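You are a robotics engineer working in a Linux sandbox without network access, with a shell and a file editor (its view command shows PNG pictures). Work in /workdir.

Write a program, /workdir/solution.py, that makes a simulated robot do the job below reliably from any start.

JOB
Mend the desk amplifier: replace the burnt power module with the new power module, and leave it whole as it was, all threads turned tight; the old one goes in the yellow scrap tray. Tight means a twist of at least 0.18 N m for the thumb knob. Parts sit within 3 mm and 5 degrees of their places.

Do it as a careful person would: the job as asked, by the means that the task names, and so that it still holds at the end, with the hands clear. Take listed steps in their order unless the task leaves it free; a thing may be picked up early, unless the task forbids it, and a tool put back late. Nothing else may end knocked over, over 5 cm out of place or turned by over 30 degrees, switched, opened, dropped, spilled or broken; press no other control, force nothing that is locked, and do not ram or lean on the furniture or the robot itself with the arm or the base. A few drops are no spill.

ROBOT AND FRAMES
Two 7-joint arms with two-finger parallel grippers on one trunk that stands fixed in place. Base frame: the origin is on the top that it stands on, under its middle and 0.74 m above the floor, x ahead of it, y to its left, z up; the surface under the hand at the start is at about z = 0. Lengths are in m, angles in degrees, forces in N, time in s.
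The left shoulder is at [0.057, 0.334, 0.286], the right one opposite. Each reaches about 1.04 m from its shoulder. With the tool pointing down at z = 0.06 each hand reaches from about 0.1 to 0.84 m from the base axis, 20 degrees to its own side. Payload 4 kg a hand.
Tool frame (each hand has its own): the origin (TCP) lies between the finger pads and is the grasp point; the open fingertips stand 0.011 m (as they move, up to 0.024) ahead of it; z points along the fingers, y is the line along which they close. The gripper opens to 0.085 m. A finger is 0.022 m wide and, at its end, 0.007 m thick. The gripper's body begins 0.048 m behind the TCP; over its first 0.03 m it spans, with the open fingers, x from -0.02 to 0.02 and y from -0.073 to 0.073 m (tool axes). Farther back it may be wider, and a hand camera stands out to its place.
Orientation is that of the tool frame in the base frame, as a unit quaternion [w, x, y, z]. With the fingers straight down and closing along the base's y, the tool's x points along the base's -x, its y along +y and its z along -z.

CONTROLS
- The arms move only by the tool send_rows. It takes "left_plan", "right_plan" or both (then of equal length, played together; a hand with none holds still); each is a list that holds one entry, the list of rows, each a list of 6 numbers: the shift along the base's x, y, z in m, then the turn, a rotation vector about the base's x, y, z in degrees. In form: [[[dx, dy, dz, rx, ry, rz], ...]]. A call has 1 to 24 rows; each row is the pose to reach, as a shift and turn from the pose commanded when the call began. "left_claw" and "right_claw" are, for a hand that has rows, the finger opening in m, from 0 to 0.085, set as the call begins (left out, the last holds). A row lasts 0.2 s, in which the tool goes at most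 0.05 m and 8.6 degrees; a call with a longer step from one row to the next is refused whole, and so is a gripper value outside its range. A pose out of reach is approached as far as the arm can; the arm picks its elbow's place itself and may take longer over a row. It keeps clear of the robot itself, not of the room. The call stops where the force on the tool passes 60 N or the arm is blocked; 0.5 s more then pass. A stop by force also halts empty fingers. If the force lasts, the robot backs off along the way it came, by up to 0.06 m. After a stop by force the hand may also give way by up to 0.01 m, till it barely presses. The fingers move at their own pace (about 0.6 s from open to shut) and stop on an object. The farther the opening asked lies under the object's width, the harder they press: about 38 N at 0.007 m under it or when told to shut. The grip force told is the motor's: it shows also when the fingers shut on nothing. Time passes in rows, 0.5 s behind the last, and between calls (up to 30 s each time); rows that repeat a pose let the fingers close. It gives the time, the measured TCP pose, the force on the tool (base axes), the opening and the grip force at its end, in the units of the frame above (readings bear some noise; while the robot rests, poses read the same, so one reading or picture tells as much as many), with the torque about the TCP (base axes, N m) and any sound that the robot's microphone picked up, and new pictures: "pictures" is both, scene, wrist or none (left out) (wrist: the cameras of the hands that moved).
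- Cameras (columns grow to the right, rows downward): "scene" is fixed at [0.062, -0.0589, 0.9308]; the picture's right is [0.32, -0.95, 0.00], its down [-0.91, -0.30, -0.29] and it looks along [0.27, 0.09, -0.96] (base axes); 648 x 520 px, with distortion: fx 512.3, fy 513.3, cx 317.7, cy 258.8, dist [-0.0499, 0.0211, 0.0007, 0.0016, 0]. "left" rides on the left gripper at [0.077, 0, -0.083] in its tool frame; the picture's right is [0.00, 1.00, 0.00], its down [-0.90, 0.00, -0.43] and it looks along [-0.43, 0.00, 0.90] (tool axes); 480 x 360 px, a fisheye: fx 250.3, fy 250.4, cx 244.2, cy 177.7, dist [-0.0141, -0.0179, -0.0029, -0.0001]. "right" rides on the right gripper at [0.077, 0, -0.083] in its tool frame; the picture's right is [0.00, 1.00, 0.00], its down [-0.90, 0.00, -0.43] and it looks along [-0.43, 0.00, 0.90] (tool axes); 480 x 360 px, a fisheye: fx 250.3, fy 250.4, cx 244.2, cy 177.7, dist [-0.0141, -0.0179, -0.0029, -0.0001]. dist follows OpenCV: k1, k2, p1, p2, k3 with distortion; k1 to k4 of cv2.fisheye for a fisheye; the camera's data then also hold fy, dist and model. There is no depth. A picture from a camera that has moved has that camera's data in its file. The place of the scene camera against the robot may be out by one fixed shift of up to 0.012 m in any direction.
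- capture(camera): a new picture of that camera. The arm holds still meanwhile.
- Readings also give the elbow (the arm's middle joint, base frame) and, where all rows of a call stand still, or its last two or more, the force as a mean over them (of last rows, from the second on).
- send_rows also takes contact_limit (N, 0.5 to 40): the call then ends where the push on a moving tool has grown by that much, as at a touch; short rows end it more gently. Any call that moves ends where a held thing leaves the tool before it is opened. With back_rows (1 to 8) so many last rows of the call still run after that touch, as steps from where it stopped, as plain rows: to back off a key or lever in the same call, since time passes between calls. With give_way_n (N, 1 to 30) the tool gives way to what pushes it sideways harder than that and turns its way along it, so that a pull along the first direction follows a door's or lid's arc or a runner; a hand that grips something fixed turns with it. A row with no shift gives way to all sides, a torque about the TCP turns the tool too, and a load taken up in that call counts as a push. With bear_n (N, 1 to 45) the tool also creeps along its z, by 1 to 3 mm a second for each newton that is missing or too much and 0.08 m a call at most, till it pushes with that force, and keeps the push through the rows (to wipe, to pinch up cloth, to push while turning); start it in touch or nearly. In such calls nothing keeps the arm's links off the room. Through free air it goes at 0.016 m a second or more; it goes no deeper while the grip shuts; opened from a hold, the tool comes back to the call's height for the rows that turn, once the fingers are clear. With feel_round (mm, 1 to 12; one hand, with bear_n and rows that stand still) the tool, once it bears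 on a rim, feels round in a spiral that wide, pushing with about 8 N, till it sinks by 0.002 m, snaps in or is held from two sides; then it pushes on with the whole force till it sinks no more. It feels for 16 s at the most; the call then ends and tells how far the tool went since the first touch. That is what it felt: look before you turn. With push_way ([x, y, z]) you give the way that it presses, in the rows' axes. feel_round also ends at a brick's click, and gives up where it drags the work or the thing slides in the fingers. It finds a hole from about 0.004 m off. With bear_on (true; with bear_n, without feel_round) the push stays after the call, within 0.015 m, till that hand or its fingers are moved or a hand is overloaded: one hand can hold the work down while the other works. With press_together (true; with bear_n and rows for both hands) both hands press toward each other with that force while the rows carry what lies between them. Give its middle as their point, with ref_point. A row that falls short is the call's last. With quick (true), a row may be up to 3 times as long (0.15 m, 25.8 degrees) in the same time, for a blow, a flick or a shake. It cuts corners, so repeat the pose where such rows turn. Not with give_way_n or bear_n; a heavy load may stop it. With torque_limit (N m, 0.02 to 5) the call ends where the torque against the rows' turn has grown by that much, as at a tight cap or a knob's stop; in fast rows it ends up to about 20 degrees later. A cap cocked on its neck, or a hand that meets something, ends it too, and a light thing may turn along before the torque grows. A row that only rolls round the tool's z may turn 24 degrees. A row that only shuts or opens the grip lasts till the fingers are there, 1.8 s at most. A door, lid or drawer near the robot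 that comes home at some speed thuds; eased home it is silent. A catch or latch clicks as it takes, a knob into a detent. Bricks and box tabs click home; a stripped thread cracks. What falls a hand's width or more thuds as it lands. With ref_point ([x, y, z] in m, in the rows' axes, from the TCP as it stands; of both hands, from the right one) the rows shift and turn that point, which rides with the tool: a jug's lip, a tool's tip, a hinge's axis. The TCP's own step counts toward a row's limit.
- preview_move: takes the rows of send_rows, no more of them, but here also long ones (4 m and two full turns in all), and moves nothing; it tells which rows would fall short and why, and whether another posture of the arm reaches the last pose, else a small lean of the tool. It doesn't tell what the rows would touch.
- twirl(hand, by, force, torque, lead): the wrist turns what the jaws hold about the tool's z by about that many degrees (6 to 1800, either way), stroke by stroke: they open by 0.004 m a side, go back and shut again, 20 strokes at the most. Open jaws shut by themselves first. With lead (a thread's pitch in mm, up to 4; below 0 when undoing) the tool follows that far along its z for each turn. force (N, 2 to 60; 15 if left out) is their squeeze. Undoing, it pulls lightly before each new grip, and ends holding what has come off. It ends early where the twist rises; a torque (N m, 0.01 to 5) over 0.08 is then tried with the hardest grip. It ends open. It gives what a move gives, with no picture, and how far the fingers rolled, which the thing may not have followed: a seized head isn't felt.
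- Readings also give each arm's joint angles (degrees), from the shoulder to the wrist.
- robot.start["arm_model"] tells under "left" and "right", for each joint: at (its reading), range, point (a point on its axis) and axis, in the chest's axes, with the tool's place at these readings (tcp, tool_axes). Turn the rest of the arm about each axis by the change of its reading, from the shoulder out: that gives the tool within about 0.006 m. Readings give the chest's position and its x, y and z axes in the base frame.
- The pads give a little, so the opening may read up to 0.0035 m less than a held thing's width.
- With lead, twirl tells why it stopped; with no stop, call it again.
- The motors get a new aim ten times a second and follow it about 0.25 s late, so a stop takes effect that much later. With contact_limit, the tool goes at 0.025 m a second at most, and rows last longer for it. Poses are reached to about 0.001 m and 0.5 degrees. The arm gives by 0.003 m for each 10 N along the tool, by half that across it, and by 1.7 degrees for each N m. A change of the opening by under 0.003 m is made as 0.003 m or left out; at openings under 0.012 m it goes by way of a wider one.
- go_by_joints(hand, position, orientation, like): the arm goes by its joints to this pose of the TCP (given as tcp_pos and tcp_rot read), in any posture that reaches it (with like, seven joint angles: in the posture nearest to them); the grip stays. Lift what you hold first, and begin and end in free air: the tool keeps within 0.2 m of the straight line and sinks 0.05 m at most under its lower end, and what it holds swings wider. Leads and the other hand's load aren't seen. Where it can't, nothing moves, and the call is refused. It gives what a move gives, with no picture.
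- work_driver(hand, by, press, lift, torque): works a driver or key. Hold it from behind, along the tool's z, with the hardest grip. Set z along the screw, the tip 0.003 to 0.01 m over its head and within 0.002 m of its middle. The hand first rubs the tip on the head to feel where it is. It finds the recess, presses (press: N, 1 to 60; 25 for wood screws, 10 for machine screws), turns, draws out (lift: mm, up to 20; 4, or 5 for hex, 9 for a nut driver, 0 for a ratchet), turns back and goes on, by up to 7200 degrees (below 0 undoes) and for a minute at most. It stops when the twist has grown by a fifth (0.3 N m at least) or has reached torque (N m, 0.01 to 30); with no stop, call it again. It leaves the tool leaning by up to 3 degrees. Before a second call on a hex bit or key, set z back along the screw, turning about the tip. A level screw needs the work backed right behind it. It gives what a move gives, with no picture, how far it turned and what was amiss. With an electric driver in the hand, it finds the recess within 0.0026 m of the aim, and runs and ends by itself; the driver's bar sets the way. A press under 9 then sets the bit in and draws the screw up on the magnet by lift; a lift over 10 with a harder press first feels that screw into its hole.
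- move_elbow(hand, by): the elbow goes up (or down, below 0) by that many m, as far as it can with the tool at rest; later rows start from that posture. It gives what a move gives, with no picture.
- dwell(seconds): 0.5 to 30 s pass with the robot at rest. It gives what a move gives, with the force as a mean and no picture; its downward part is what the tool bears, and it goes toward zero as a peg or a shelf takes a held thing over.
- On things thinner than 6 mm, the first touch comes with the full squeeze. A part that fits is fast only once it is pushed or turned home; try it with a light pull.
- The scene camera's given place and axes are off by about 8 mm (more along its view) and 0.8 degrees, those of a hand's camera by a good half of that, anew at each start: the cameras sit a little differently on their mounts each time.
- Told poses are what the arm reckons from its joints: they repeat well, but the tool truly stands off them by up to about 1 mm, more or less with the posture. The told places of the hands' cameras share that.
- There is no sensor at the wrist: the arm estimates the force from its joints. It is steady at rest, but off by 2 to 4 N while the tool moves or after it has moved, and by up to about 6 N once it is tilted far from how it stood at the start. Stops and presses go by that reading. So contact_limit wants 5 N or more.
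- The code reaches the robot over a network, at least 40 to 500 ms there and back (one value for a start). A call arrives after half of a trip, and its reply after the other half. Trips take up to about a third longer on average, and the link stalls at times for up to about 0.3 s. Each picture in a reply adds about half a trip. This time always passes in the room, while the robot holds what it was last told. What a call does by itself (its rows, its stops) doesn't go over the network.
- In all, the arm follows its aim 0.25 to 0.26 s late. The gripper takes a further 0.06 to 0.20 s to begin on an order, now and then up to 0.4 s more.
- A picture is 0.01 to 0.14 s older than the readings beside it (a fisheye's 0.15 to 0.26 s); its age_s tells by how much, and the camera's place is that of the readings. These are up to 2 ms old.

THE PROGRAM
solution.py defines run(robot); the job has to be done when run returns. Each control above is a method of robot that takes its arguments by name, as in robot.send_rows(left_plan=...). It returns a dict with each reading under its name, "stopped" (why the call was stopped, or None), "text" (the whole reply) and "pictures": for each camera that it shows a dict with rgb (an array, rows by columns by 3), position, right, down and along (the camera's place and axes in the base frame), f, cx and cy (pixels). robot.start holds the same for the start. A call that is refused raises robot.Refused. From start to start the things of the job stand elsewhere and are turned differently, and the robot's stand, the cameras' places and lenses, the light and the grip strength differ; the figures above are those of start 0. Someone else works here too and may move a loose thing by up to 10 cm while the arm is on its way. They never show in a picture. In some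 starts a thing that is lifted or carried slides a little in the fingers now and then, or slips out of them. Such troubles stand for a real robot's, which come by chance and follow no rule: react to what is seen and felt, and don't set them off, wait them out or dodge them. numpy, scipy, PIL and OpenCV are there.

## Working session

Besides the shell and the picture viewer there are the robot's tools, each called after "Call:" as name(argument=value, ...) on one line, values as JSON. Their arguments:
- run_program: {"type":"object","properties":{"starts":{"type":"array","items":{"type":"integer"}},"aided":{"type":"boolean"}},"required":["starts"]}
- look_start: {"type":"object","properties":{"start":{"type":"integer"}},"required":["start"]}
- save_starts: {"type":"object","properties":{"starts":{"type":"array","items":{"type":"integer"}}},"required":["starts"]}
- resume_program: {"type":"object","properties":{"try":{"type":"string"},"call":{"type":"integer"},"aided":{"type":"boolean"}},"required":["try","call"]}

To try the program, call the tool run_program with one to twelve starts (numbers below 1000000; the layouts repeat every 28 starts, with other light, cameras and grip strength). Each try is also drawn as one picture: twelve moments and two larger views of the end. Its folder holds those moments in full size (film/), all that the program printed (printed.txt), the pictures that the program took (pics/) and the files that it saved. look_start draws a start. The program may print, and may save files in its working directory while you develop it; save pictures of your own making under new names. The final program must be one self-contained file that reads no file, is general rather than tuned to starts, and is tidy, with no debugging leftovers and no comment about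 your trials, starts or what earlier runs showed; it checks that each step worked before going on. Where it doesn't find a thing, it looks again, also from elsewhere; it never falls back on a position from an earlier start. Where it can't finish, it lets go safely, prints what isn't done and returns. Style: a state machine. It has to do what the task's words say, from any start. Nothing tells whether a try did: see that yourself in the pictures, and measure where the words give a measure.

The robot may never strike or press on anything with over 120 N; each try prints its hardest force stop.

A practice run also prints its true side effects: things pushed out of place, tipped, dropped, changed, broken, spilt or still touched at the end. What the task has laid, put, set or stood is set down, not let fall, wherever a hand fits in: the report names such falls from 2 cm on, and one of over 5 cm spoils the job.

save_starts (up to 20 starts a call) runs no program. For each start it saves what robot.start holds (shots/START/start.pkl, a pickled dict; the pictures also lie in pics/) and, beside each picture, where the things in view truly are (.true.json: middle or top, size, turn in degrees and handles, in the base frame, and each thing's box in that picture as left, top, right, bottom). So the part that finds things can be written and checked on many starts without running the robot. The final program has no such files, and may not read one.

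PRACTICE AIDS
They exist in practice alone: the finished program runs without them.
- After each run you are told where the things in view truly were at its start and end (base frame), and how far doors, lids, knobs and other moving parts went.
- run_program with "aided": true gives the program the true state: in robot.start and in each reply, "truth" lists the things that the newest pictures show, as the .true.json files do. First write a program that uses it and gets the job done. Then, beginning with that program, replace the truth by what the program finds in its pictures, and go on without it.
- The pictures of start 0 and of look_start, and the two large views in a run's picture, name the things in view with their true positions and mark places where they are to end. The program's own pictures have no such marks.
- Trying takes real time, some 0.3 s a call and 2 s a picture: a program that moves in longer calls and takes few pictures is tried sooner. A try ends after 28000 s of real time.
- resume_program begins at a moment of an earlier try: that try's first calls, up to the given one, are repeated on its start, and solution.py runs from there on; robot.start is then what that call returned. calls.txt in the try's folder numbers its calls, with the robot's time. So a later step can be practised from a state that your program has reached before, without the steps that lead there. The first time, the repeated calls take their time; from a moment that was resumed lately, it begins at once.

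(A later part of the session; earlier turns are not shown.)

```bash
cd /workdir && cat dev/src/26_fallen.py dev/src/30_body.py
```

```text
# ---------------------------------------------------------------- finding what has fallen

SHADES = np.array([(1 / 3, 1 / 3, 1 / 3), (-1, 0, 1), (-0.5, 1, -0.5)])
SHADE_BLUR = np.array([0.2, 0.06, 0.06])
DEEPEST_SHADOW = -0.75
ANY_WAY, ALONG_TABLE = np.ones(6), np.array([1, 1, 0, 0, 0, 1])


def likeness(view, grid, height, colour, others):
    """How well the cells have that colour at that height, from its weight down to minus that.

    It is 0 where the view does not show a cell, or where a part of another thing accounts for the colour.
    """
    logs, seen = grid.project(view, height)
    shades = (logs - table_colour(view)) @ SHADES.T
    light = cv2.morphologyEx(shades[..., 0], cv2.MORPH_CLOSE, np.ones([1 + 2 * int(0.018 / grid.cell)] * 2))
    shades[..., 0] -= np.maximum(light, DEEPEST_SHADOW)
    low, high = np.transpose(colour.ranges)
    within = np.clip((np.minimum(shades - low, high - shades) / SHADE_BLUR).min(axis=2), -1, 1)
    for other in others:
        eye, points = view.camera[:3, 3], grid.points[within > 0] + [0, 0, height]
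        alike = [part for part in other.parts if part.colour is colour]
        within[within > 0] *= ~hidden_by(eye, 2 * points - eye, other.pose, alike, 0.003)
    return np.float32(colour.weight * within * seen)


def likely_spots(thing, views, barred, others, count=3):
    """Places at any height where the views agree that the thing's main colour stands out."""
    heights, width = np.arange(0.01, 0.09, 0.012), 0.33 * thing.size[0] / GROUND.cell
    scores = []
    for height in heights:
        maps = np.maximum([likeness(view, GROUND, height, thing.main_part.colour, others) for view in views], 0)
        agreed = np.median(maps, axis=0) + maps.min(axis=0)
        scores.append(cv2.GaussianBlur(agreed, (0, 0), width) - cv2.GaussianBlur(agreed, (0, 0), 2 * width))
    scores = np.where(barred, 0, scores)
    for _ in range(count):
        level, *cell = np.unravel_index(scores.argmax(), scores.shape)
        if scores.max() > 0.01:
            yield GROUND.points[tuple(cell)] + [0, 0, heights[level]]
        scores[:, np.linalg.norm(GROUND.points - GROUND.points[tuple(cell)], axis=2) < 0.8 * thing.size[0]] = 0


class Overlay:
    """Finds a thing's pose near a spot by painting its parts into the views until they agree best."""

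    def __init__(self, thing, views, spot, others):
        self.thing, self.spot, self.others = thing, spot, others
        self.grid = Grid(spot[:2], [0.8 * thing.size[0] + 0.02] * 2, 0.0005 + 0.01 * thing.size[0])
        self.eyes = np.array([view.camera[:3, 3] for view in views])
        self.maps = [[likeness(view, self.grid, spot[2], part.colour, others) for part in thing.parts]
                     for view in views]
        self.chance = np.random.default_rng(0)

    def painted(self, pose):
        """For each view, the number of the part that shows in each cell, counted from 1."""
        hulls = []
        for part in self.thing.parts:
            rays = placed(pose, part.corners) - self.eyes[:, None]
            points = self.eyes[:, None] + rays * (self.spot[2] - self.eyes[:, None, 2:]) / rays[..., 2:]
            hulls.append(np.int32(16 * (points - self.grid.points[0, 0])[..., 1::-1] / self.grid.cell))
        for number, height in enumerate(placed(inverse(pose), self.eyes)[:, 2]):
            canvas = np.zeros(self.grid.points.shape[:2], np.uint8)
            for index in range(len(hulls))[::1 if height > 0.01 else -1]:
                cv2.fillConvexPoly(canvas, cv2.convexHull(hulls[index][number]), index + 1, shift=4)
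            yield canvas

    def gain(self, pose):
        """The sum of the likenesses under the painted parts."""
        return sum(np.choose(canvas, [0, *maps]).sum() for canvas, maps in zip(self.painted(pose), self.maps))

    def agreement(self, pose):
        """The share of the greatest gain that this pose has, less the share of its surroundings in the main colour."""
        weights = np.array([0, *(part.colour.weight for part in self.thing.parts)])
        most, around = 1e-9, []
        for canvas, maps in zip(self.painted(pose), self.maps):
            main = maps[self.thing.parts.index(self.thing.main_part)]
            most += weights[canvas].sum()
            around.append(main[(cv2.dilate(canvas, np.ones((13, 13))) > 0) & (canvas == 0)])
        return self.gain(pose) / most - np.mean(np.concatenate([[0], *around]) > 0)

    def improved(self, poses, freedom):
        """Better the poses by random steps, ever smaller ones on ever fewer; gives the best gain and its pose."""
        rated = [(self.gain(pose), pose) for pose in poses if tilt_of(pose) <= self.thing.most_tilt]
        full_step = freedom * np.repeat([0.004 + 0.05 * self.thing.size[0], 14], 3)
        for keep, steps, scale in ((60, 30, 1.0), (16, 70, 0.5), (5, 120, 0.25), (2, 200, 0.1)):
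            rated = best_first(rated)[:keep]
            for number in list(range(len(rated))) * steps:
                pose = rated[number][1]
                step = scale * full_step * self.chance.normal(size=6) * (self.chance.random(6) < 0.5)
                pivot = upright(*self.thing.middle(pose))
                trial = self.thing.above_table(pivot @ twist(step) @ inverse(pivot) @ pose)
                if tilt_of(trial) <= self.thing.most_tilt:
                    rated[number] = best_first([rated[number], (self.gain(trial), trial)])[0]
        return best_first(rated)[0]

    def best_pose(self):
        """The pose that agrees best, or one flat on the bare table, either way up, that does nearly as well."""
        thing, to_middle = self.thing, upright(z=-self.thing.size[2] / 2)
        turns = self.chance.normal(size=(2400, 4))
        turns[::4, :2] *= 0.05
        guesses = [frame(self.chance.normal(self.spot, 0.006), axes) @ to_middle
                   for axes in Rotation.from_quat(turns).as_matrix()]
        gain, pose = self.improved(map(thing.above_table, guesses), ANY_WAY)
        x, y, _ = thing.middle(pose)
        if all(other.box.distance((x, y, 0.003), other.pose) > 0 for other in self.others):
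            guesses = [upright(x, y, thing.size[2] / 2, yaw_of(pose) + turn) @ way_up @ to_middle
                       for turn in range(0, 360, 90) for way_up in (np.eye(4), FACE_DOWN)]
            flat_gain, flat = self.improved(guesses, ALONG_TABLE)
            pose = flat if flat_gain > 0.94 * gain else pose
        if thing.period == 0:       # turn it about its axis so that its y, along which fingers close, lies level
            pose = pose @ upright(yaw=math.degrees(math.atan2(pose[2, 1], pose[2, 0])))
        return pose


def find_fallen(thing, views, spots, others):
    """The pose of a thing that lies anyhow near one of the spots, or None."""
    poses = [Overlay(thing, views, spot, others).best_pose() for spot in spots]
    rated = [(Overlay(thing, views, thing.middle(pose), others).agreement(pose), pose) for pose in poses]
    return best_first([*rated, (0.3, None)])[0][1]


# ---------------------------------------------------------------- moving

LEAST_GAP = 0.006


class Link:
    """The robot and its latest reply."""

    def __init__(self, robot):
        self.robot, self.reply = robot, robot.start

    def call(self, control, **arguments):
        try:
            self.reply = getattr(self.robot, control)(**arguments)
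        except self.robot.Refused as refusal:
            raise Refusal(f"{control} was refused: {refusal}") from None
        return self.reply


@dataclass
class Stance:
    """How well an arm can work somewhere, and the posture to begin from."""
    merit: float = -np.inf
    gap: float = -np.inf
    posture: np.ndarray = None

    @property
    def usable(self):
        return self.gap > LEAST_GAP


class Hand:
    """One arm with its gripper and camera."""

    MARGIN = np.array([0.02, 0.02, 0.02, 0.015, 0.015])
    SWIVELS = np.arange(-60.0, 61.0, 10.0)

    def __init__(self, link, room, name):
        self.link, self.room, self.name = link, room, name
        self.arm = Arm(link.reply, name)
        self.other = None
        self.aim = self.pose            # the pose last commanded, from which rows count
        self.lens = None                # the camera's pose in the tool frame
        self.calibrated = False
        self.gripped, self.held_width = None, 0.0       # the load's offset and width when the fingers closed
        self.sounds = ""                # what was heard since the hand last rose

    def reading(self, what):
        return self.link.reply[f"{self.name}_{what}"]

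    @property
    def pose(self):
        w, x, y, z = self.reading("tcp_rot")
        return frame(self.reading("tcp_pos"), Rotation.from_quat([x, y, z, w]).as_matrix())

    @property
    def posture(self):
        return np.array(self.reading("joint angles"))

    @property
    def parked_posture(self):
        return np.append(self.arm.parked()[:6], self.posture[6])

    @property
    def opening(self):
        return self.reading("gripper_width")

    @property
    def load(self):
        return next((thing for thing in self.room.things if thing.carrier is self), None)

    # Planning

    def gaps(self, postures, other_posture, opening=None, load=None, **circumstances):
        """Clearances of this arm in these postures, with what it holds or would hold."""
        if load is None and self.load is not None:
            load = self.load.balls(self.load.offset)
        centres, radii = self.arm.balls(postures, self.opening if opening is None else opening, load)
        others, sizes = self.other.arm.balls(other_posture, self.other.opening)
        return self.room.clearances(centres, radii, (others[0], sizes), **circumstances)

    def _best_of(self, courses, **circumstances):
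        """The best of several courses of postures, given as an array: stage, course, joint."""
        courses = np.array(courses)
        steady = np.all(np.abs(np.diff(courses, axis=0, prepend=courses[:1])) < 100, axis=(0, 2))
        courses = courses[:, steady & (self.arm.slack(courses).min(axis=0) > 0)]
        if not courses.size:
            return Stance()
        gaps = np.array([self.gaps(stage, self.other.parked_posture, **circumstances) for stage in courses]).min(axis=0)
        least = gaps[:, :4].min(axis=1)
        slack = np.minimum(4 * self.arm.slack(courses), 165 - np.abs(courses[..., ::2]).max(axis=2)).min(axis=0)
        merit = np.minimum(gaps, 0.04).sum(axis=1) + 3 * np.minimum(least - 0.012, 0)
        merit += 2e-3 * np.minimum(slack - 20, 0) - 1e-4 * np.abs(courses[..., 2]).mean(axis=0)
        best = merit.argmax()
        return Stance(merit[best], least[best], courses[0, best])

    def effort(self, stance):
        """What it takes from a stance's merit that this arm must get there and the other one out of the way."""
        moves = stance.posture - self.posture, self.other.parked_posture - self.other.posture
        return 1e-4 * np.abs(moves).max(axis=1).sum()

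    def stance(self, goals, **circumstances):
        """How best to hold the elbow while the tool goes through these poses."""
        return self._best_of([self.arm.solve(goal, self.SWIVELS) for goal in goals], **circumstances)

    def twirl_stance(self, spot, rise, way, **circumstances):
        """How to begin above a spot so that the elbow stays clear through the half-turn strokes of a twirl."""
        stages = []
        for pose in (raised(spot, rise), spot):
            stages.append(self.arm.solve(pose, self.SWIVELS))
            stages[-1][:, 6] = -75 * way * self.arm.signs[6]
        stages = [stage[~np.isnan(stages).any(axis=(0, 2))] for stage in stages]
        if not stages[0].size:
            return Stance()
        for _ in range(9):
            goals = self.arm.chain(stages[-1])[2] @ upright(yaw=20 * way)
            stages.append(self.arm.nearer(self.arm.nearer(stages[-1], goals)[0], goals)[0])
        return self._best_of(stages, **circumstances)

    def _detours(self, a, b, count=150):
        """Postures to go by: the tool pointing down between the two ends and, with empty fingers, any."""
        chance = np.random.default_rng(0)
        share = chance.uniform(0, 1, (count, 1))
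        between = a + share * (b - a)
        ends = self.arm.chain([a, b])[2][:, :3, 3]
        spots = ends[0] + share * (ends[1] - ends[0]) + chance.normal(0, 0.06, (count, 3))
        spots[:, 2] = ends[:, 2].min() + chance.uniform(0, 0.25 if self.load is None else 0.1, count)
        vias = self.arm.solve(np.array([pointing_down(*spot) for spot in spots]), chance.normal(0, 25, count))
        vias[:, 6] = between[:, 6]
        if self.load is None:
            vias = np.vstack([vias, between + chance.normal(0, 25, (count, 7))])
        vias = vias[self.arm.slack(vias) > 2]
        return vias[np.argsort(np.linalg.norm(vias - a, axis=1) + np.linalg.norm(vias - b, axis=1))]

    def plan(self, goal):
        """Postures that lead to the goal posture, nowhere much tighter than at the two ends."""
        def gaps(postures):
            return self.gaps(postures, self.other.posture)

        def free(a, b):
            return bool(np.all(gaps(np.linspace(a, b, 2 + int(np.abs(b - a).max() / 3))) >= needed))

        here = self.posture
        for leeway in (0.003, 0.008):
            needed = np.minimum(self.MARGIN, gaps(np.array([here, goal])).min(axis=0)) - leeway
            if free(here, goal):
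                return [goal]
            vias = self._detours(here, goal)
            firsts, lasts = [], []
            for via in vias[np.all(gaps(vias) >= needed, axis=1)][:80]:
                first, last = free(here, via), free(via, goal)
                if first and last:
                    return [via, goal]
                firsts += [via] * first
                lasts += [via] * last
            for first in firsts[:8]:
                for last in lasts[:8]:
                    if free(first, last):
                        return [first, last, goal]
        raise Trouble(f"the {self.name} arm has no free way")

    # Acting

    def travel(self, goal):
        """Go to a posture by the joints, once the other arm is out of the way."""
        self.other.park()
        self._follow(self.plan(goal))

    def park(self):
        if np.abs(self.posture - self.parked_posture).max() > 8:
            self._follow(self.plan(self.parked_posture))

    def _follow(self, postures):
        for posture in postures:
            self._leg(self.posture, posture)

    def _leg(self, a, b, halvings=0):
        """One straight move of the joints, split where the tool would stray far from its own straight line."""
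        tools = self.arm.chain(np.linspace(a, b, 11))[2]
        path = tools[:, :3, 3]
        stray = np.linalg.norm(path - np.linspace(path[0], path[-1], 11), axis=1).max()
        sag = min(path[0, 2], path[-1, 2]) - path[:, 2].min()
        if (stray < 0.13 and sag < 0.03) or halvings == 3:
            x, y, z, w = Rotation.from_matrix(tools[-1, :3, :3]).as_quat()
            try:
                reply = self.link.call("go_by_joints", hand=self.name, position=path[-1].tolist(),
                                       orientation=[w, x, y, z], like=b.tolist())
            except Refusal:
                if halvings == 3:
                    raise
            else:
                self.aim = self.pose if reply["stopped"] else tools[-1]
                self.check_load()
                if reply["stopped"]:
                    raise Trouble(f"the {self.name} arm stopped on its way: {reply['stopped']}")
                return
        self._leg(a, (a + b) / 2, halvings + 1)
        self._leg((a + b) / 2, b, halvings + 1)

    def glide(self, goal, step=0.015, **options):
        """Move the tool in a straight line, by about that step for each row; gives why it stopped short, if it did."""
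        start = self.aim
        turn = Rotation.from_matrix(goal[:3, :3] @ start[:3, :3].T).as_rotvec(degrees=True)
        shift = goal[:3, 3] - start[:3, 3]
        count = int(np.clip(math.ceil(max(np.linalg.norm(shift) / step, np.linalg.norm(turn) / 5)), 1, 24))
        rows = np.linspace(0, [*shift, *turn], count + 1)[1:]
        reply = self.link.call("send_rows", **{f"{self.name}_plan": [rows.tolist()]}, **options)
        stopped = reply["stopped"]
        self.sounds += str(reply.get("heard") or "")
        share = np.clip((self.pose - start)[:3, 3] @ shift / max(shift @ shift, 1e-12), 0, 1) if stopped else 1.0
        self.aim = frame(start[:3, 3] + share * shift, twist([0, 0, 0, *share * turn])[:3, :3] @ start[:3, :3])
        self.check_load()
        return stopped

    def reach(self, goal):
        """Glide through free air, and make sure that the tool gets there."""
        for _ in range(3):
            stopped = self.glide(goal)
            miss = np.linalg.norm(self.pose[:3, 3] - goal[:3, 3])
            if not stopped and miss < 0.0018 and turned_apart(self.pose, goal) < 1:
                return
            self.aim = self.pose
            if stopped or miss > 0.01:
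                raise Trouble(f"the {self.name} hand fell short: {stopped or 'out of reach'}")

    def lower(self, goal, force, step=0.0012):
        """Go down toward the goal until the push has grown by that force; True if the tool met something."""
        if self.glide(goal, step, contact_limit=force):
            return True
        short = self.pose[2, 3] - goal[2, 3]
        if short > 0.002:
            self.glide(raised(goal, short))
        return short > 0.002

    def rise(self, height, step=0.01):
        """Go straight up to that height of the TCP."""
        if self.aim[2, 3] < height - 0.002:
            self.glide(raised(self.aim, height - self.aim[2, 3]), step)
            self.sounds = ""

    def set_fingers(self, opening):
        if abs(opening - self.opening) > 0.003:
            self.glide(self.aim, **{f"{self.name}_claw": opening})

    def take(self, thing, grip, pose):
        """Close the fingers on a thing that has this pose; they draw it to the middle between them."""
        self.set_fingers(grip.width - 0.012)
        if abs(self.opening - grip.width) > 0.003:
            self.set_fingers(grip.opening)
            raise Trouble(f"the fingers did not close on the {thing.name} as they should")
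        x, _, z = placed(inverse(self.pose), (pose @ grip.pose)[:3, 3])
        self.gripped, self.held_width = upright(x=x, z=z) @ inverse(grip.pose), self.opening
        thing.put(self.gripped, self)

    def let_go(self, offset, carrier=None):
        """Open the fingers on the load, which stays with that offset on that carrier."""
        self.load.put(offset, carrier)
        self.set_fingers(self.held_width + 0.018)

    def check_load(self):
        thing = self.load
        slipped = "left the tool" in (self.link.reply["stopped"] or "") or self.opening < self.held_width - 0.005
        if thing is not None and slipped:
            thing.put(levelled(thing.pose, 0.0))
            thing.lost = True
            raise Trouble(f"the {thing.name} slipped out of the fingers")

    def twirl(self, end, most, **options):
        """Twirl for up to so many degrees; gives how far it went, and whether it stopped for the reason given."""
        rolled, stopped = 0.0, None
        while rolled < most and not stopped:
            reply = self.link.call("twirl", hand=self.name, **options)
            self.aim = self.pose
            rolled += abs(reply["fingers rolled"])
            stopped = reply["stopped"] or not reply["fingers rolled"] and "no progress"
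        return rolled, end in (stopped or "")

    def look(self):
        """Take a picture, and note from it how the load sits in the fingers."""
        picture = self.link.robot.capture(camera=self.name)["pictures"][self.name]
        if self.lens is None:
            axes = Rotation.from_matrix(np.column_stack([picture[key] for key in ("right", "down", "along")]))
            self.lens = inverse(self.pose) @ frame(picture["position"], axes.as_matrix())
        view = View(picture, self)
        if self.load is not None:
            offset, support = fit_load(view, self.load, self.gripped)
            if support > 0.4:
                self.load.put(offset, self)
                view.load_pose = self.load.pose
        return view
```

```bash
cd /workdir && cat dev/src/40_bench.py
```

```text
# ---------------------------------------------------------------- skills

LAST_LOOK = 0.03        # height above the goal from which the hand looks once more


@dataclass
class Fitting:
    """How a part goes onto its seat; heights count from there."""
    closer_looks: tuple         # heights from which to look again on the way down
    approach: float             # the height from which to feel the way
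    leeway: float               # how high it may stay and yet be in
    asides: list                # shifts and turns to try where it catches


def ring(radius, count):
    return [(radius * math.cos(angle), radius * math.sin(angle), 0) for angle in np.arange(count) * math.tau / count]


MODULE_FITTING = Fitting((0.05,), 0.02, 0.0055, [(0, 0, 0), *ring(0.0012, 6), *ring(0.0024, 8)])
LID_FITTING = Fitting((), 0.038, 0.0035, [(0, 0, 0), *ring(0.0012, 6), (0, 0, 1), (0, 0, -1)])
KNOB_FITTING = Fitting((), 0.014, 0.0035, [(0, 0, 0), *ring(0.0012, 6), *ring(0.0024, 10)])


class Bench:
    """The two hands, what is known about the things, and the skills to find and handle them."""

    LOOKOUTS = ((0.19, 0.0, 0.34), (0.22, -0.15, 0.28), (0.22, 0.15, 0.28))

    def __init__(self, robot):
        self.link = Link(robot)
        self.case, self.lid, self.knob, self.tray = make_case(), make_lid(), make_knob(), make_tray()
        self.old, self.new = make_burnt_module(), make_module("new module", NOT_RED)
        self.lid.put(LID_SEAT, self.case)
        self.knob.put(KNOB_SEAT, self.case)
        self.old.put(MODULE_SEAT, self.case)
        self.room = Room([self.case, self.tray, self.lid, self.new, self.old, self.knob])
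        self.hands = [Hand(self.link, self.room, name) for name in HANDS]
        self.hands[0].other, self.hands[1].other = self.hands[::-1]
        self.overviews = []
        self.last_hold, self.failed_holds, self.taken_spots = None, [], []

    def face_of(self, thing):
        """What shows where a thing is: for the amplifier and its parts, the lid or else the open case."""
        if thing.base is self.case:
            return self.lid if self.lid.carrier is self.case else self.case
        return thing.base

    # Looking

    def look_round(self, hand, spot, yaw=0.0, count=4):
        """Views from one spot, between which only the last joint turns, by quarter turns as far as there is room."""
        stance = hand.stance([pointing_down(*spot, yaw)])
        if not stance.usable:
            return []
        rolls = np.clip(sorted(wrapped(stance.posture[6] + np.arange(0, 360, 90)), key=abs), -168, 168)
        postures = np.array([[*stance.posture[:6], roll] for roll in rolls])
        postures = postures[hand.gaps(postures, hand.other.parked_posture)[:, :4].min(axis=1) > LEAST_GAP][:count]
        views = []
        for posture in sorted(postures, key=lambda posture: posture[6], reverse=bool(hand.posture[6] > 0)):
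            hand.travel(posture)
            views.append(hand.look())
        return views

    def survey_from(self, spot):
        return self.look_round(max(self.hands, key=lambda hand: hand.stance([pointing_down(*spot)]).merit), spot)

    def recognise(self, thing, views, near=False):
        """The pose of a thing in these views, where no other thing stands, and the share of edges for it."""
        grid = Grid(thing.pose[:2, 3], (0.2, 0.2), 0.002) if near else GROUND
        barred = self.room.off_table(grid)
        for other in self.room.standing(but=[thing]):
            barred |= grid.covered_by(other.pose, other.size, 0.005)
        return find(thing, views, grid, thing.pose[2, 3], barred)

    def notice(self, thing, views, near=False):
        """Take over the thing's pose if the views show it; True if they do."""
        face = self.face_of(thing)
        pose = self.recognise(face, views, near)[0] if views else None
        if pose is not None:
            face.seen_at(pose)
        return pose is not None

    def make_out(self, thing, views):
        """Take over the pose of a loose thing, however it lies, after a closer look; True if the views show it."""
        others = [other for other in self.room.things if other is not thing and not other.lost]
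        pose = find_fallen(thing, views, likely_spots(thing, views, self.room.off_table(GROUND), others), others)
        if pose is not None:
            x, y, z = middle = thing.middle(pose)
            pose = find_fallen(thing, (self.survey_from((x, y, z + 0.14)) + views)[:4], [middle], others)
        if pose is not None:
            thing.put(pose)
        return pose is not None

    def search(self, thing):
        """Look round the place where the thing was last, then from one lookout after the other."""
        shown_in = self.make_out if thing.grips else self.notice
        for spot in ((*thing.pose[:2, 3], 0.2), *self.LOOKOUTS):
            views = self.survey_from(spot)
            if views and shown_in(thing, views):
                return
        raise Trouble(f"the {thing.name} is nowhere to be seen")

    def calibrate(self, hand, high_views):
        """Find how the hand's camera sits, on the closed amplifier seen from high up and from close by."""
        high = self.lid.pose, high_views
        hand.lens = fit_lens(self.lid, [high])[0]
        low_views = self.look_round(hand, (*self.lid.pose[:2, 3], 0.14), count=3)
        if len(low_views) < 2 or not self.notice(self.case, low_views, near=True):
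            raise Trouble("the amplifier was not seen from close by")
        for _ in range(2):
            hand.lens, support = fit_lens(self.lid, [high, (self.lid.pose, low_views)])
        if support < 0.8:
            raise Trouble(f"the views of the {hand.name} camera do not agree")
        hand.calibrated = True
        self.notice(self.case, low_views, near=True)

    def map_ground(self):
        self.room.open_ground = open_ground(self.overviews, self.room.standing())

    def track(self, hand, thing):
        """Look, and bring the thing's pose up to date; gives the view."""
        view, face = hand.look(), self.face_of(thing)
        both_ends = face.period == 360 and hand.pose[2, 3] > 0.12 and share_shown(view, face, face.pose) > 0.95
        pose, support = fit_near(face, view, face.pose, (0, 180) if both_ends else (0,))
        if support < 0.7:
            pose, support = max((pose, support), self.recognise(face, [view], near=True), key=lambda fit: fit[1])
        if support < 0.55:
            thing.base.lost = True
            raise Trouble(f"the {thing.base.name} is no longer where it was")
        face.seen_at(pose)
        return view

    def confirm(self, hand, thing, tolerance):
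        """Look, and make sure that a thing just let go is where it was put."""
        view = self.track(hand, thing)
        if self.face_of(thing) is not thing:
            pose, support = fit_near(thing, view, thing.pose)
            if support < 0.4 or apart(pose, thing.pose) > tolerance:
                thing.put(levelled(thing.pose, 0.0))
                thing.lost = True
                raise Trouble(f"the {thing.name} is not where it was put")

    def look_at(self, thing):
        """Look straight down on a thing, with whichever hand gets there best."""
        choices = []
        for hand in self.hands:
            for yaw in range(0, 360, 90):
                stance = hand.stance([thing.pose @ pointing_down(z=0.16 - thing.pose[2, 3], yaw=yaw)])
                if stance.usable:
                    choices.append((stance.merit - hand.effort(stance), hand, stance))
        if not choices:
            raise Trouble(f"no hand can get above the {thing.name}")
        _, hand, stance = max(choices, key=lambda choice: choice[0])
        hand.travel(stance.posture)
        return self.track(hand, thing)

    def home_in(self, hand, thing, goal, vantages):
        """Go to each vantage (back, up) from the goal, and look at the thing there until it is seen at rest."""
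        for back, up in vantages:
            for _ in range(4):
                aim = goal()
                hand.reach(raised(aim @ upright(x=-back), up))
                self.track(hand, thing)
                if apart(goal(), aim) > 0.02 or turned_apart(goal(), aim) > 20:
                    raise Moved(f"the {thing.base.name} stands elsewhere now")
                if apart(goal(), aim) < 0.002 and turned_apart(goal(), aim) < 2:
                    break
            else:
                raise Moved(f"the {thing.base.name} does not keep still")

    # Choosing

    def free_spots(self, thing, reserved=()):
        """Poses for a thing on the bare table, with their merits: well clear of all else, and not far off."""
        free = self.room.open_ground > 0
        for other in self.room.standing(but=[thing] if thing.carrier is None else []):
            free &= ~GROUND.covered_by(other.pose, other.size)
        for hand in self.hands:
            free &= np.linalg.norm(GROUND.points[..., :2] - hand.arm.shoulder[:2], axis=2) > 0.08
        for pose, size in (*reserved, *self.taken_spots):
            free &= ~GROUND.covered_by(pose, size, 0.01)
        clearance = cv2.distanceTransform(np.uint8(free), cv2.DIST_L2, 5) * GROUND.cell
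        middles = GROUND.points[::4, ::4].reshape(-1, 3)
        yaws = np.arange(0, 180, 30)
        gaps = np.array([GROUND.read(clearance, middles[:, None] + placed(upright(yaw=yaw), thing.footprint())).min(1)
                         for yaw in yaws])
        merits = 2 * np.minimum(gaps, 0.04) - 0.25 * np.linalg.norm(middles - self.case.pose[:3, 3], axis=1)
        merits[gaps < 0.008] = -np.inf
        spots, further_turns = [], range(0, 360, 180 if thing.period == 180 else 90)
        while len(spots) < 12 * len(further_turns) and np.isfinite(merits.max()):
            turn, cell = np.unravel_index(merits.argmax(), merits.shape)
            spots += [(merits[turn, cell], upright(*middles[cell], yaws[turn] + more)) for more in further_turns]
            merits[:, np.linalg.norm(middles - middles[cell], axis=1) < 0.035] = -np.inf
        return spots

    def tray_spots(self):
        return [(0.0, self.tray.pose @ upright(z=TRAY_FLOOR, yaw=yaw)) for yaw in range(0, 360, 45)]

    @staticmethod
    def best_spot(hand, thing, offset, spots, touching=()):
        """Of these (merit, pose) pairs, the one to which the hand can best bring a thing held with that offset."""
        best = (-np.inf, None, Stance())
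        for merit, pose in spots:
            goal = pose @ inverse(offset)
            way = [raised(goal @ upright(x=-back), thing.lift(pose)) for back in (thing.stand_off, 0.0)] + [goal]
            stance = hand.stance(way, touching=touching, opening=0.06, load=thing.balls(offset))
            if stance.usable:
                merit += stance.merit - hand.effort(stance) / 2
                best = max(best, (merit, pose, stance), key=lambda choice: choice[0])
        return best

    def best_rest(self, hand, thing, offset, spots, ways):
        """The first of these ways to rest that the hand can bring about at one of the spots; gives pose and stance."""
        for _, way in ways:
            _, pose, stance = self.best_spot(hand, thing, offset, [(merit, spot @ way) for merit, spot in spots])
            if pose is not None:
                return pose, stance
        return None

    def holds(self, thing, grips, **circumstances):
        """Merit, hand, grip and stance for each way in which a hand can come down on the thing."""
        holds = []
        for grip in grips:
            goal = thing.pose @ grip.pose
            way = [raised(goal, up) for up in (max(thing.lift(), 0.04), 0.025, 0.01, 0)]
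            for hand in self.hands if lean_of(goal) < MOST_LEAN else ():
                stance = hand.stance(way, opening=grip.opening, **circumstances)
                if stance.usable:
                    merit = stance.merit - hand.effort(stance) - 0.03 * self.failed_holds.count((hand, grip))
                    holds.append((merit, hand, grip, stance))
        return best_first(holds)

    # Handling

    def fetch(self, thing, spots, touching=()):
        """Get the thing into a hand that can bring it to one of the spots; out of a cramped place, shift it first."""
        if isinstance(thing.carrier, Hand):
            return thing.carrier
        rated = [(merit + self.best_spot(hand, thing, inverse(grip.pose), spots, [thing, *touching])[0],
                  hand, grip, stance) for merit, hand, grip, stance in self.holds(thing, thing.grips, touching=[thing])[:10]]
        merit, *hold = best_first([*rated, (-np.inf,)])[0]
        return self.pick(thing, *hold) if np.isfinite(merit) else self.shift(thing)

    def shift(self, thing):
        """Move a thing to a free spot, on the way turning it as near upright as the arm allows; it always raises."""
        spots = self.free_spots(thing)
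        moves = [(merit + way[0], hand, grip, stance, way)
                 for merit, hand, grip, stance in self.holds(thing, thing.spare_grips, closely=True)
                 for way in thing.ways_to_rest(inverse(grip.pose))]
        for _, hand, grip, stance, way in best_first(moves):
            if self.best_rest(hand, thing, inverse(grip.pose), spots, [way]):
                self.put_aside(self.pick(thing, hand, grip, stance))
                thing.lost = True
                raise Moved(f"the {thing.name} was shifted to where it can be gripped")
        raise Trouble(f"no hand can get at the {thing.name}")

    def pick(self, thing, hand, grip, stance):
        def goal():
            return thing.pose @ grip.pose

        self.last_hold = hand, grip
        hand.set_fingers(grip.opening)
        hand.travel(stance.posture)
        if not thing.astray:
            self.home_in(hand, thing, goal, [(0, thing.lift()), (0, LAST_LOOK)])
        self.come_down(hand, goal(), thing)
        hand.take(thing, grip, thing.pose)
        self.lift_out(hand)
        return hand

    @staticmethod
    def lift_out(hand):
        """Raise the load, at first slowly, to where it is carried, and see how it sits."""
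        height = hand.pose[2, 3] + hand.load.lift()
        hand.rise(hand.pose[2, 3] + 0.02, 0.002)
        hand.rise(height)
        hand.look()

    @staticmethod
    def come_down(hand, goal, thing):
        """Bring the open fingers down round the thing."""
        hand.reach(raised(goal, hand.pose[2, 3] - goal[2, 3] - 0.005))
        if hand.lower(goal, 10, 0.003) and hand.pose[2, 3] > goal[2, 3] + 0.002:
            raise Trouble(f"the fingers met something above the {thing.name}")

    @staticmethod
    def touch_down(hand, goal, pose, leeway):
        """Lower the load until it bears on something; True if it is then within leeway of the pose's height."""
        if not hand.lower(raised(goal, -0.014), 8):
            raise Trouble(f"the {hand.load.name} did not come to rest")
        if hand.load.pose[2, 3] > pose[2, 3] + leeway:
            hand.look()
        return hand.load.pose[2, 3] < pose[2, 3] + leeway

    def set_down(self, hand, pose, carrier=None):
        """Lower the load from above this pose until it rests there, let go and draw back."""
        thing = hand.load
        goal = pose @ inverse(thing.offset)
        hand.reach(raised(goal, hand.pose[2, 3] - goal[2, 3]))
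        hand.lower(raised(goal, 0.012), 10, 0.005)
        if not self.touch_down(hand, goal, pose, 0.008):
            self.taken_spots.append((pose, thing.size))
            raise Trouble(f"something lies where the {thing.name} was to go")
        rest = slid_to(pose, thing.pose)
        hand.let_go(rest if carrier is None else inverse(carrier.pose) @ rest, carrier)
        hand.rise(goal[2, 3] + thing.lift(pose))
        if thing.astray:
            raise Moved(f"the {thing.name} was let go before it stood upright")
        self.confirm(hand, thing, 0.015)

    def put_aside(self, hand):
        """Set the load down on the bare table, leaving room for the lid if that is yet to come off."""
        thing, reserved = hand.load, []
        if self.lid.carrier is self.case and self.old.carrier is self.case:
            reserved = [(pose, self.lid.size) for _, pose in self.free_spots(self.lid)[:1]]
        rest = self.best_rest(hand, thing, thing.offset, self.free_spots(thing, reserved), thing.ways_to_rest(thing.offset))
        if rest is None:
            raise Trouble(f"there is no free spot for the {thing.name}")
        pose, stance = rest
        hand.travel(stance.posture)
        self.set_down(hand, pose)

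    def fit_in(self, thing, fitting, seats):
        """Bring a thing onto one of these seats on the amplifier; gives the hand, which still holds it.

        Where it catches, the hand draws back, looks again and tries a little aside.
        """
        spots = [(0.0, self.case.pose @ seat) for seat in seats]
        hand = self.fetch(thing, spots, [self.case])
        _, pose, stance = self.best_spot(hand, thing, thing.offset, spots, [self.case])
        if pose is None:
            raise Trouble(f"the {hand.name} hand cannot bring the {thing.name} to its place")
        seat = inverse(self.case.pose) @ pose
        hand.travel(stance.posture)
        vantages = [(thing.stand_off, thing.lift(seat)), *((0, up) for up in fitting.closer_looks)]
        for x, y, yaw in [(0, 0, 0), *fitting.asides]:
            def goal():
                return self.case.pose @ seat @ upright(x, y, 0, yaw) @ inverse(thing.offset)

            self.home_in(hand, self.case, goal, vantages)
            vantages = vantages[-1:]
            height = raised(goal(), vantages[0][1])
            hand.reach(height)
            hand.reach(raised(goal(), fitting.approach))
            if self.touch_down(hand, goal(), seat, fitting.leeway):
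                return hand
            hand.rise(height[2, 3])
        raise Trouble(f"the {thing.name} did not go into its place")
```

```bash
cd /workdir && cat dev/src/50_job.py; echo ------; cat dev/recorder.py; echo -----; cat tmp/drop.py; echo -----; cat tmp/x1.py
```

```text
# ---------------------------------------------------------------- the job

class State(Enum):
    SURVEY = "find the amplifier, the new module and the scrap tray"
    KNOB_OFF = "unscrew the thumb knob"
    LID_OFF = "take the lid off"
    OLD_OUT = "put the burnt module into the scrap tray"
    NEW_IN = "plug the new module in"
    LID_ON = "put the lid back on"
    KNOB_ON = "set the thumb knob on its stud"
    TIGHTEN = "turn the thumb knob tight"
    CLEAR = "draw the hands clear"
    DONE = "done"


class Job(Bench):
    """Each state is a method that does one step, checks it and names the next state."""

    TRIES = 12
    TIGHT = 0.30            # N m as the wrist estimates it; safely above the 0.18 N m that are asked for

    def __init__(self, robot):
        super().__init__(robot)
        self.tries = dict.fromkeys(State, 0)
        self.closed_pose = None     # the closed case looks alike end for end; this is the way round first assumed
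        self.thread, self.done_up = 0.0, 0.0        # degrees that the knob took to come off, and has gone back on

    def run(self, state=State.SURVEY):
        trouble = None
        while state is not State.DONE:
            self.tries[state] += 1
            if self.tries[state] > self.TRIES:
                return self.give_up(state)
            try:
                if trouble is not None:
                    self.recover(trouble)
                state, trouble = getattr(self, state.name.lower())(), None
            except Trouble as error:
                trouble = error
                print(f"While trying to {state.value}: {trouble}.")
        print("The amplifier is mended.")

    def recover(self, trouble):
        """Draw back, empty the hands unless a thing has merely moved, and find again what is lost."""
        self.draw_back()
        if not isinstance(trouble, Moved):
            self.failed_holds.append(self.last_hold)
            for hand in self.hands:
                if hand.load is not None:
                    self.put_aside(hand)
        for thing in self.room.things:
            if (thing.lost or thing.astray) and self.overviews:
                self.search(thing)
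        for thing in self.room.things:
            if thing.astray:
                self.shift(thing)

    def draw_back(self):
        for hand in self.hands:
            hand.rise(0.13 if hand.load is None else hand.pose[2, 3] + hand.load.lift())

    def give_up(self, state):
        """Say what is left, set down what is held, on a free spot or else right below, and draw back."""
        states = list(State)
        print("Not done: " + "; ".join(left.value for left in states[states.index(state):-2]) + ".")
        for hand in self.hands:
            for way_out in (self.put_aside, self.lay_down):
                if hand.load is not None:
                    self.attempt(self.draw_back)
                    self.attempt(way_out, hand)
        self.attempt(self.draw_back)
        self.attempt(self.clear)

    @staticmethod
    def attempt(action, *arguments):
        try:
            action(*arguments)
        except Trouble as trouble:
            print(f"While letting go: {trouble}.")

    @staticmethod
    def lay_down(hand):
        hand.lower(raised(hand.aim, -0.01 - hand.load.pose[2, 3]), 8)
        hand.let_go(hand.load.pose)

    # The states

    def survey(self):
        for hand in self.hands:
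            hand.park()
        lookout = self.LOOKOUTS[(self.tries[State.SURVEY] - 1) % len(self.LOOKOUTS)]
        for number, hand in enumerate(self.hands):
            if not hand.calibrated:
                views = self.look_round(hand, lookout, yaw=45 * number)
                if not self.notice(self.case, views):
                    raise Trouble("the amplifier was not seen")
                self.overviews += views
                for thing in (self.tray, self.new):
                    self.notice(thing, self.overviews)
                self.map_ground()
                self.calibrate(hand, views)
        for thing in (self.tray, self.new):
            if not self.notice(thing, self.overviews):
                self.search(thing)
        self.map_ground()
        return State.KNOB_OFF

    def knob_off(self):
        if self.knob.carrier is self.case:
            self.unscrew(KNOB_SEAT)
        if isinstance(self.knob.carrier, Hand):
            self.put_aside(self.knob.carrier)
        return State.LID_OFF

    def lid_off(self):
        if self.lid.carrier is self.case:
            self.closed_pose = self.case.pose
        if self.lid.carrier is not None:
            self.put_aside(self.fetch(self.lid, self.free_spots(self.lid)))
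        view = self.look_at(self.case)
        ways = [self.case.pose @ upright(yaw=half) for half in (0, 180)]
        shares = [share_tinted(view, placed(way, WINDINGS), YELLOW) for way in ways]
        if abs(shares[0] - shares[1]) < 0.25:
            raise Trouble("the transformer, which tells the ends of the case apart, was not seen")
        self.case.put(ways[np.argmax(shares)])
        return State.OLD_OUT

    def old_out(self):
        hand = self.fetch(self.old, self.tray_spots(), [self.tray])
        _, pose, stance = self.best_spot(hand, self.old, self.old.offset, self.tray_spots(), [self.tray])
        if pose is None:
            raise Trouble(f"the {hand.name} hand cannot reach the tray")
        spot = inverse(self.tray.pose) @ pose
        hand.travel(stance.posture)
        self.home_in(hand, self.tray, lambda: self.tray.pose @ spot @ inverse(self.old.offset),
                     [(0, self.old.lift(pose)), (0, 0.06)])
        self.set_down(hand, self.tray.pose @ spot, self.tray)
        return State.NEW_IN

    def new_in(self):
        hand = self.fit_in(self.new, MODULE_FITTING, [MODULE_SEAT])
        for force in (18, 28):
            if "snap" not in hand.sounds:
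                hand.lower(raised(hand.aim, -0.012), force, 0.0005)
        if "snap" not in hand.sounds:
            raise Trouble("the new module did not snap home")
        self.release(hand, MODULE_SEAT)
        return State.LID_ON

    def lid_on(self):
        seat = LID_SEAT @ upright(yaw=180 * (turned_apart(self.case.pose, self.closed_pose) > 90))
        self.release(self.fit_in(self.lid, LID_FITTING, [seat]), seat)
        return State.KNOB_ON

    def knob_on(self):
        seats = [THREAD_START @ upright(yaw=yaw) for yaw in range(0, 360, 45)]
        self.release(self.fit_in(self.knob, KNOB_FITTING, seats), THREAD_START)
        self.done_up = 0.0
        return State.TIGHTEN

    def tighten(self):
        """The knob is home once it has run down about as far as it ran up, and the twist has risen there."""
        hand = self.straddle_knob(self.knob.offset, 1)
        rolled, tight = hand.twirl("torque asked", self.thread + 360, by=900, force=20, lead=1.0, torque=self.TIGHT)
        self.done_up += rolled
        self.knob.put(raised(THREAD_START, max(-0.001 * self.done_up / 360, -0.0055)), self.case)
        self.release_knob(hand)
        if tight and self.done_up > 0.75 * self.thread:
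            return State.CLEAR
        if not tight and self.done_up < self.thread + 360:
            raise Trouble("the turning stopped before the knob was tight")
        print("The thumb knob did not run down its thread as it should; it comes off again.")
        self.unscrew(self.knob.offset)
        return State.KNOB_ON

    def clear(self):
        for hand in self.hands:
            hand.park()
        return State.DONE

    # Helpers of the states

    def release(self, hand, seat):
        """Leave the load on this seat on the amplifier, and see that it is there."""
        thing = hand.load
        hand.let_go(seat, self.case)
        hand.rise(0.135)
        self.confirm(hand, thing, 0.003)

    def release_knob(self, hand):
        hand.set_fingers(self.knob.grips[0].opening)
        hand.rise(0.135)
        self.track(hand, self.case)

    def unscrew(self, seat):
        """Turn the knob, which sits at that height, off its stud and lift it away."""
        hand, grip = self.straddle_knob(seat, -1), self.knob.grips[0]
        rolled, off = hand.twirl("come off", 4500, by=-1800, force=25, lead=-1.0)
        self.thread = max(self.thread, rolled)
        if not off:
            self.release_knob(hand)
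            raise Trouble("the thumb knob did not come off")
        hand.take(self.knob, grip, hand.pose @ inverse(grip.pose))
        self.lift_out(hand)

    def straddle_knob(self, seat, way):
        """Bring open fingers round the knob, which sits at that height on its stud; gives the hand."""
        grip = self.knob.grips[0]
        stances = {hand: hand.twirl_stance(self.case.pose @ seat @ grip.pose, LAST_LOOK, way,
                                           touching=[self.case], opening=grip.opening) for hand in self.hands}
        able = [hand for hand in self.hands if stances[hand].usable]
        if not able:
            raise Trouble("no arm has room to turn the thumb knob")
        hand = max(able, key=lambda hand: stances[hand].merit - hand.effort(stances[hand]))
        hand.set_fingers(grip.opening)
        hand.travel(stances[hand].posture)
        yaw = yaw_of(hand.aim)

        def goal():
            return upright(*(self.case.pose @ seat)[:3, 3], yaw) @ grip.pose

        self.home_in(hand, self.case, goal, [(0, LAST_LOOK)])
        self.come_down(hand, goal(), self.knob)
        return hand


def run(robot):
    Job(robot).run()
------

# ---- dev-only recorder
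import pickle as _pickle, time as _time, traceback as _tb, builtins as _bi
_TRACE = open('trace.txt', 'w')
def _t(*a): _bi.print(*a, file=_TRACE, flush=True)
def print(*a): _bi.print(*a); _t('>>>', *a)
class _Rec:
    def __init__(s, robot):
        s._r = robot; s.Refused = robot.Refused; s.start = robot.start; s.log = []; s.tag = ''; s.truth = {}; s.t0 = _time.time(); s.clock = 0
        if 'arm_model' not in s.start:
            s.start = dict(s.start); s.start['arm_model'] = _pickle.load(open('/workdir/shots/0/start.pkl', 'rb'))['arm_model']
        s._note('start', {}, s.start)
    def _note(s, name, kw, rep):
        d = {k: v for k, v in rep.items() if k != 'pictures'}
        d['pictures'] = {c: {**{k: v for k, v in p.items() if k != 'rgb'}, 'png': cv2.imencode('.png', np.ascontiguousarray(p['rgb']))[1]} for c, p in (rep.get('pictures') or {}).items()}
        for t in rep.get('truth') or []: s.truth[t['name']] = t
        if 'clock' in rep: s.clock = rep['clock']
        s.log.append(dict(call=name, kw=kw, rep=d, tag=s.tag, real=_time.time() - s.t0))
        if (rep.get('stopped') and ('contact_limit' not in kw or 'as much as was asked' not in rep['stopped'])) or 'leant' in rep.get('text', '') or rep.get('heard'):
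            _t('   [%d %.0fs %s]' % (len(s.log) - 1, s.clock, name), rep.get('heard') or '', (rep.get('stopped') or '')[:110])
    def __getattr__(s, name):
        f = getattr(s._r, name)
        def call(**kw):
            try: rep = f(**kw)
            except s.Refused as e:
                _t('   REFUSED', name, e); s.log.append(dict(call=name, kw=kw, rep={'refused': str(e), 'pictures': {}}, tag=s.tag, real=_time.time() - s.t0)); raise
            s._note(name, kw, rep); return rep
        return call
    def save(s):
        _pickle.dump(s.log, open('log.pkl', 'wb')); _t('calls', len(s.log), 'clock', s.clock, 'real %.0f' % (_time.time() - s.t0))
_run = run
def run(robot):
    global REC
    REC = _Rec(robot)
    try: _run(REC)
    except Exception: print(_tb.format_exc())
    finally: REC.save()
# ---- dev-only tracing
def _d(p): return '(%.4f %.4f %.4f) y%.1f t%.1f' % (*p[:3, 3], yaw_of(p), np.degrees(np.arccos(np.clip(abs(p[2, 2]), -1, 1))))
_NAMES = {'amplifier': 'amplifier case', 'lid': 'amplifier lid', 'thumb knob': 'thumb knob', 'new module': 'new power module', 'burnt module': 'burnt power module', 'scrap tray': 'yellow scrap tray'}
def _err(thing, pose):
    t = REC.truth.get(_NAMES[thing.name])
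    if not t: return ''
    e = placed(upright(yaw=-yaw_of(pose)), pose[:3, 3] - [*t['centre'][:2], t['foot_top_z'][0]]) * 1e3
    return 'err(%.1f %.1f %.1f) %.0f tilt %s' % (*e, wrapped(yaw_of(pose) - t['yaw'], thing.period or 1), t.get('tilt'))
def _p(*a): _t('[%d %.0fs]' % (len(REC.log) - 1, REC.clock), *a)
def _snapshot(job):
    return dict(things={t.name: (t.offset.copy(), getattr(t.carrier, 'name', None), t.lost) for t in job.room.things},
                hands={h.name: (h.lens, h.calibrated, h.held_width, h.gripped, h.aim) for h in job.hands},
                extra={k: v for k, v in vars(job).items() if isinstance(v, (int, float, bool, np.ndarray))})
def _restore(job, run, state, nth=0):
    L = _pickle.load(open('/workdir/runs/%s/log.pkl' % run, 'rb'))
    name, st, ground = [s for e in L for s in e.get('states', []) if s[0] == state][nth]
    named = {x.name: x for x in [*job.room.things, *job.hands]}
    for n, (off, car, lost) in st['things'].items(): named[n].put(off, named.get(car)); named[n].lost = lost
    for n, v in st['hands'].items(): h = named[n]; h.lens, h.calibrated, h.held_width, h.gripped, h.aim = v
    vars(job).update(st['extra']); job.room.open_ground = ground; job.overviews = [None]; REC.job = job
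    return job
def _wrap(cls, name, before=None, after=None):
    f = getattr(cls, name)
    def g(*a, **k):
        if before: before(*a, **k)
        r = f(*a, **k)
        if after: after(r, *a, **k)
        return r
    setattr(cls, name, g)
for _s in State:
    if _s is not State.DONE:
        def _b(job, _s=_s):
            REC.tag = _s.name; _p('=====', _s.name); REC.job = job
            REC.log[-1].setdefault('states', []).append((_s.name, _snapshot(job), job.room.open_ground))
        _wrap(Job, _s.name.lower(), _b)
_LAST = {}
_few = fit_near
def fit_near(thing, view, *a, **k):
    r = _few(thing, view, *a, **k); _LAST.setdefault('first', r[1]); _LAST['last'] = r; return r
_fl = fit_load
def fit_load(view, thing, gripped):
    o, s = _fl(view, thing, gripped)
    d = inverse(PADS) @ o @ inverse(gripped) @ PADS
    _p('  load', thing.name, 's%.2f' % s, 'slid', (d[:3, 3] * 1e3).round(1), Rotation.from_matrix(d[:3, :3]).as_rotvec(degrees=True).round(1), _err(thing, view.tool @ o))
    return o, s
_fle = fit_lens
def fit_lens(*a):
    r = _fle(*a); _LAST['lens'] = r[1]; return r
def _note_look(r, hand):
    job = getattr(REC, 'job', None)
    if job: REC.log[-1]['job'] = _snapshot(job)
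_wrap(Hand, 'look', None, _note_look)
_wrap(Bench, 'track', lambda *a: _LAST.clear(), lambda r, b, h, t, *a: _p('  track', h.name[0], 'z%.3f' % h.pose[2, 3], b.face_of(t).name, 's%.2f' % _LAST.get('first', -1), _d(b.face_of(t).pose), _err(b.face_of(t), b.face_of(t).pose)))
_wrap(Bench, 'confirm', None, lambda r, b, h, t, tol: b.face_of(t) is not t and _p('  confirm', t.name, 's%.2f' % _LAST['last'][1], 'off %.1f' % (1e3 * apart(_LAST['last'][0], t.pose)), _err(t, t.pose)))
_wrap(Bench, 'calibrate', None, lambda r, b, h, v: _p('  lens', h.name, 's%.2f' % _LAST['lens'], (h.lens[:3, 3] * 1e3).round(1), _err(b.lid, b.lid.pose)))
_wrap(Bench, 'pick', lambda b, t, h, g, s: _p('  pick', t.name, h.name, _d(t.pose), _err(t, t.pose), 'grip', _d(g.pose), 'lean %.0f w%.0f' % (lean_of(t.pose @ g.pose), g.width * 1e3), 'gap %.3f' % s.gap))
_wrap(Bench, 'set_down', lambda b, h, p, c=None: _p('  set_down', h.load.name, _d(p), 'tilt %.0f lean %.0f' % (tilt_of(p), lean_of(p @ inverse(h.load.offset)))))
_wrap(Bench, 'search', lambda b, t: _p('  search', t.name))
_wrap(Hand, 'lower', None, lambda r, h, g, f, *a: r and _p('  contact', f, 'z %.4f' % h.pose[2, 3], 'load z %.4f' % h.load.pose[2, 3] if h.load else '', h.reading('force')))
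_wrap(Hand, 'twirl', None, lambda r, h, *a, **k: _p('  twirl', h.name, r, 'z %.4f' % h.pose[2, 3], h.posture))
_ff = find_fallen
def find_fallen(thing, views, spots, others):
    for e in [e for e in REC.log if e['call'] == 'capture'][-len(views):]: e['tag'] = 'FALL:' + thing.name
    spots = list(spots); p = _ff(thing, views, spots, others); t = REC.truth.get(_NAMES[thing.name])
    if p is None: _p('  fallen', thing.name, 'not found', len(views), np.round(spots, 3).tolist(), t)
    else: _p('  fallen', thing.name, len(views), 'agree %.2f' % Overlay(thing, views, thing.middle(p), others).agreement(p), thing.middle(p).round(3), 'tilt %.0f' % tilt_of(p), 'bottom %.4f' % thing.bottom(p), t and ('err', ((thing.middle(p) - t['centre']) * 1e3).round(1), 'tilt', t['tilt']))
    return p
-----

def _truth(thing):
    t = REC.truth[_NAMES[thing.name]]; return t, upright(*t['centre'][:2], t['foot_top_z'][0], t['yaw'])
def _drop(job, thing, rel, base, move=(0, 0), tilt=(0, 0), views=4):
    """take the thing, hold it at base @ rel, open the fingers a little (moving), look round"""
    Room.standing0 = getattr(Room, 'standing0', Room.standing)
    if thing.carrier is None and thing.pose[2, 3] > 0.002: Room.standing = lambda s, but=(): []
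    pose = base @ rel @ twist([0, 0, 0, *tilt, 0])
    spots = [(0.0, pose @ upright(yaw=y)) for y in ((0, 180) if thing.period else range(0, 360, 90))]
    try:
        hand = job.fetch(thing, spots, job.room.things)
        _, pose, stance = job.best_spot(hand, thing, thing.offset, spots, job.room.things)
    finally: Room.standing = Room.standing0
    hand.travel(stance.posture); hand.reach(upright(*(-0.5 * np.array(move))) @ pose @ inverse(thing.offset))
    thing.put(levelled(pose, 0)); thing.lost = True
    hand.glide(upright(*move) @ hand.aim, max(np.hypot(*move) / 4, 0.001), **{hand.name + '_claw': hand.held_width + 0.004})
    hand.glide(hand.aim); hand.set_fingers(0.07); hand.rise(0.17)
    REC.tag = 'FALL:' + thing.name
    hand.look()
    t, p = _truth(thing)
    if views and (t['tilt'] > 2 or p[2, 3] > 0.002): job.look_round(hand, (*pose[:2, 3], 0.2), count=views)
    REC.tag = ''
    t, p = _truth(thing); r = inverse(base) @ p
    _bi.print(thing.name, 'from', _d(inverse(base) @ pose), move, '->', _d(r), 'tilt', t['tilt'], t['foot_top_z'], 'call', len(REC.log) - 1)
    if t['tilt'] < 4:
        thing.put(p); return True
def _try(*a, **k):
    try: return _drop(*a, **k)
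    except Trouble as e: _bi.print('trouble', e)
def _rescue(job, *things):
    for t in things: t.lost = True
    for h in job.hands: h.aim = h.pose
    trouble = Moved('test'); n0 = len(REC.log)
    for n in range(7):
        try:
            job.recover(trouble); break
        except Trouble as e: trouble = e; print('  ..', e)
    else: _bi.print('NOT RESCUED'); return False
    _bi.print('rescued', [(t.name, _err(t, t.pose)) for t in things], 'rounds', n, 'calls', len(REC.log) - n0)
    return all(_truth(t)[0]['tilt'] < 2 for t in things)
-----
def _run(robot):
    j = _restore(Job(robot), '022_start29', 'LID_OFF')
    j.knob.put(upright(0.17, 0.09)); _rescue(j, j.knob)
```

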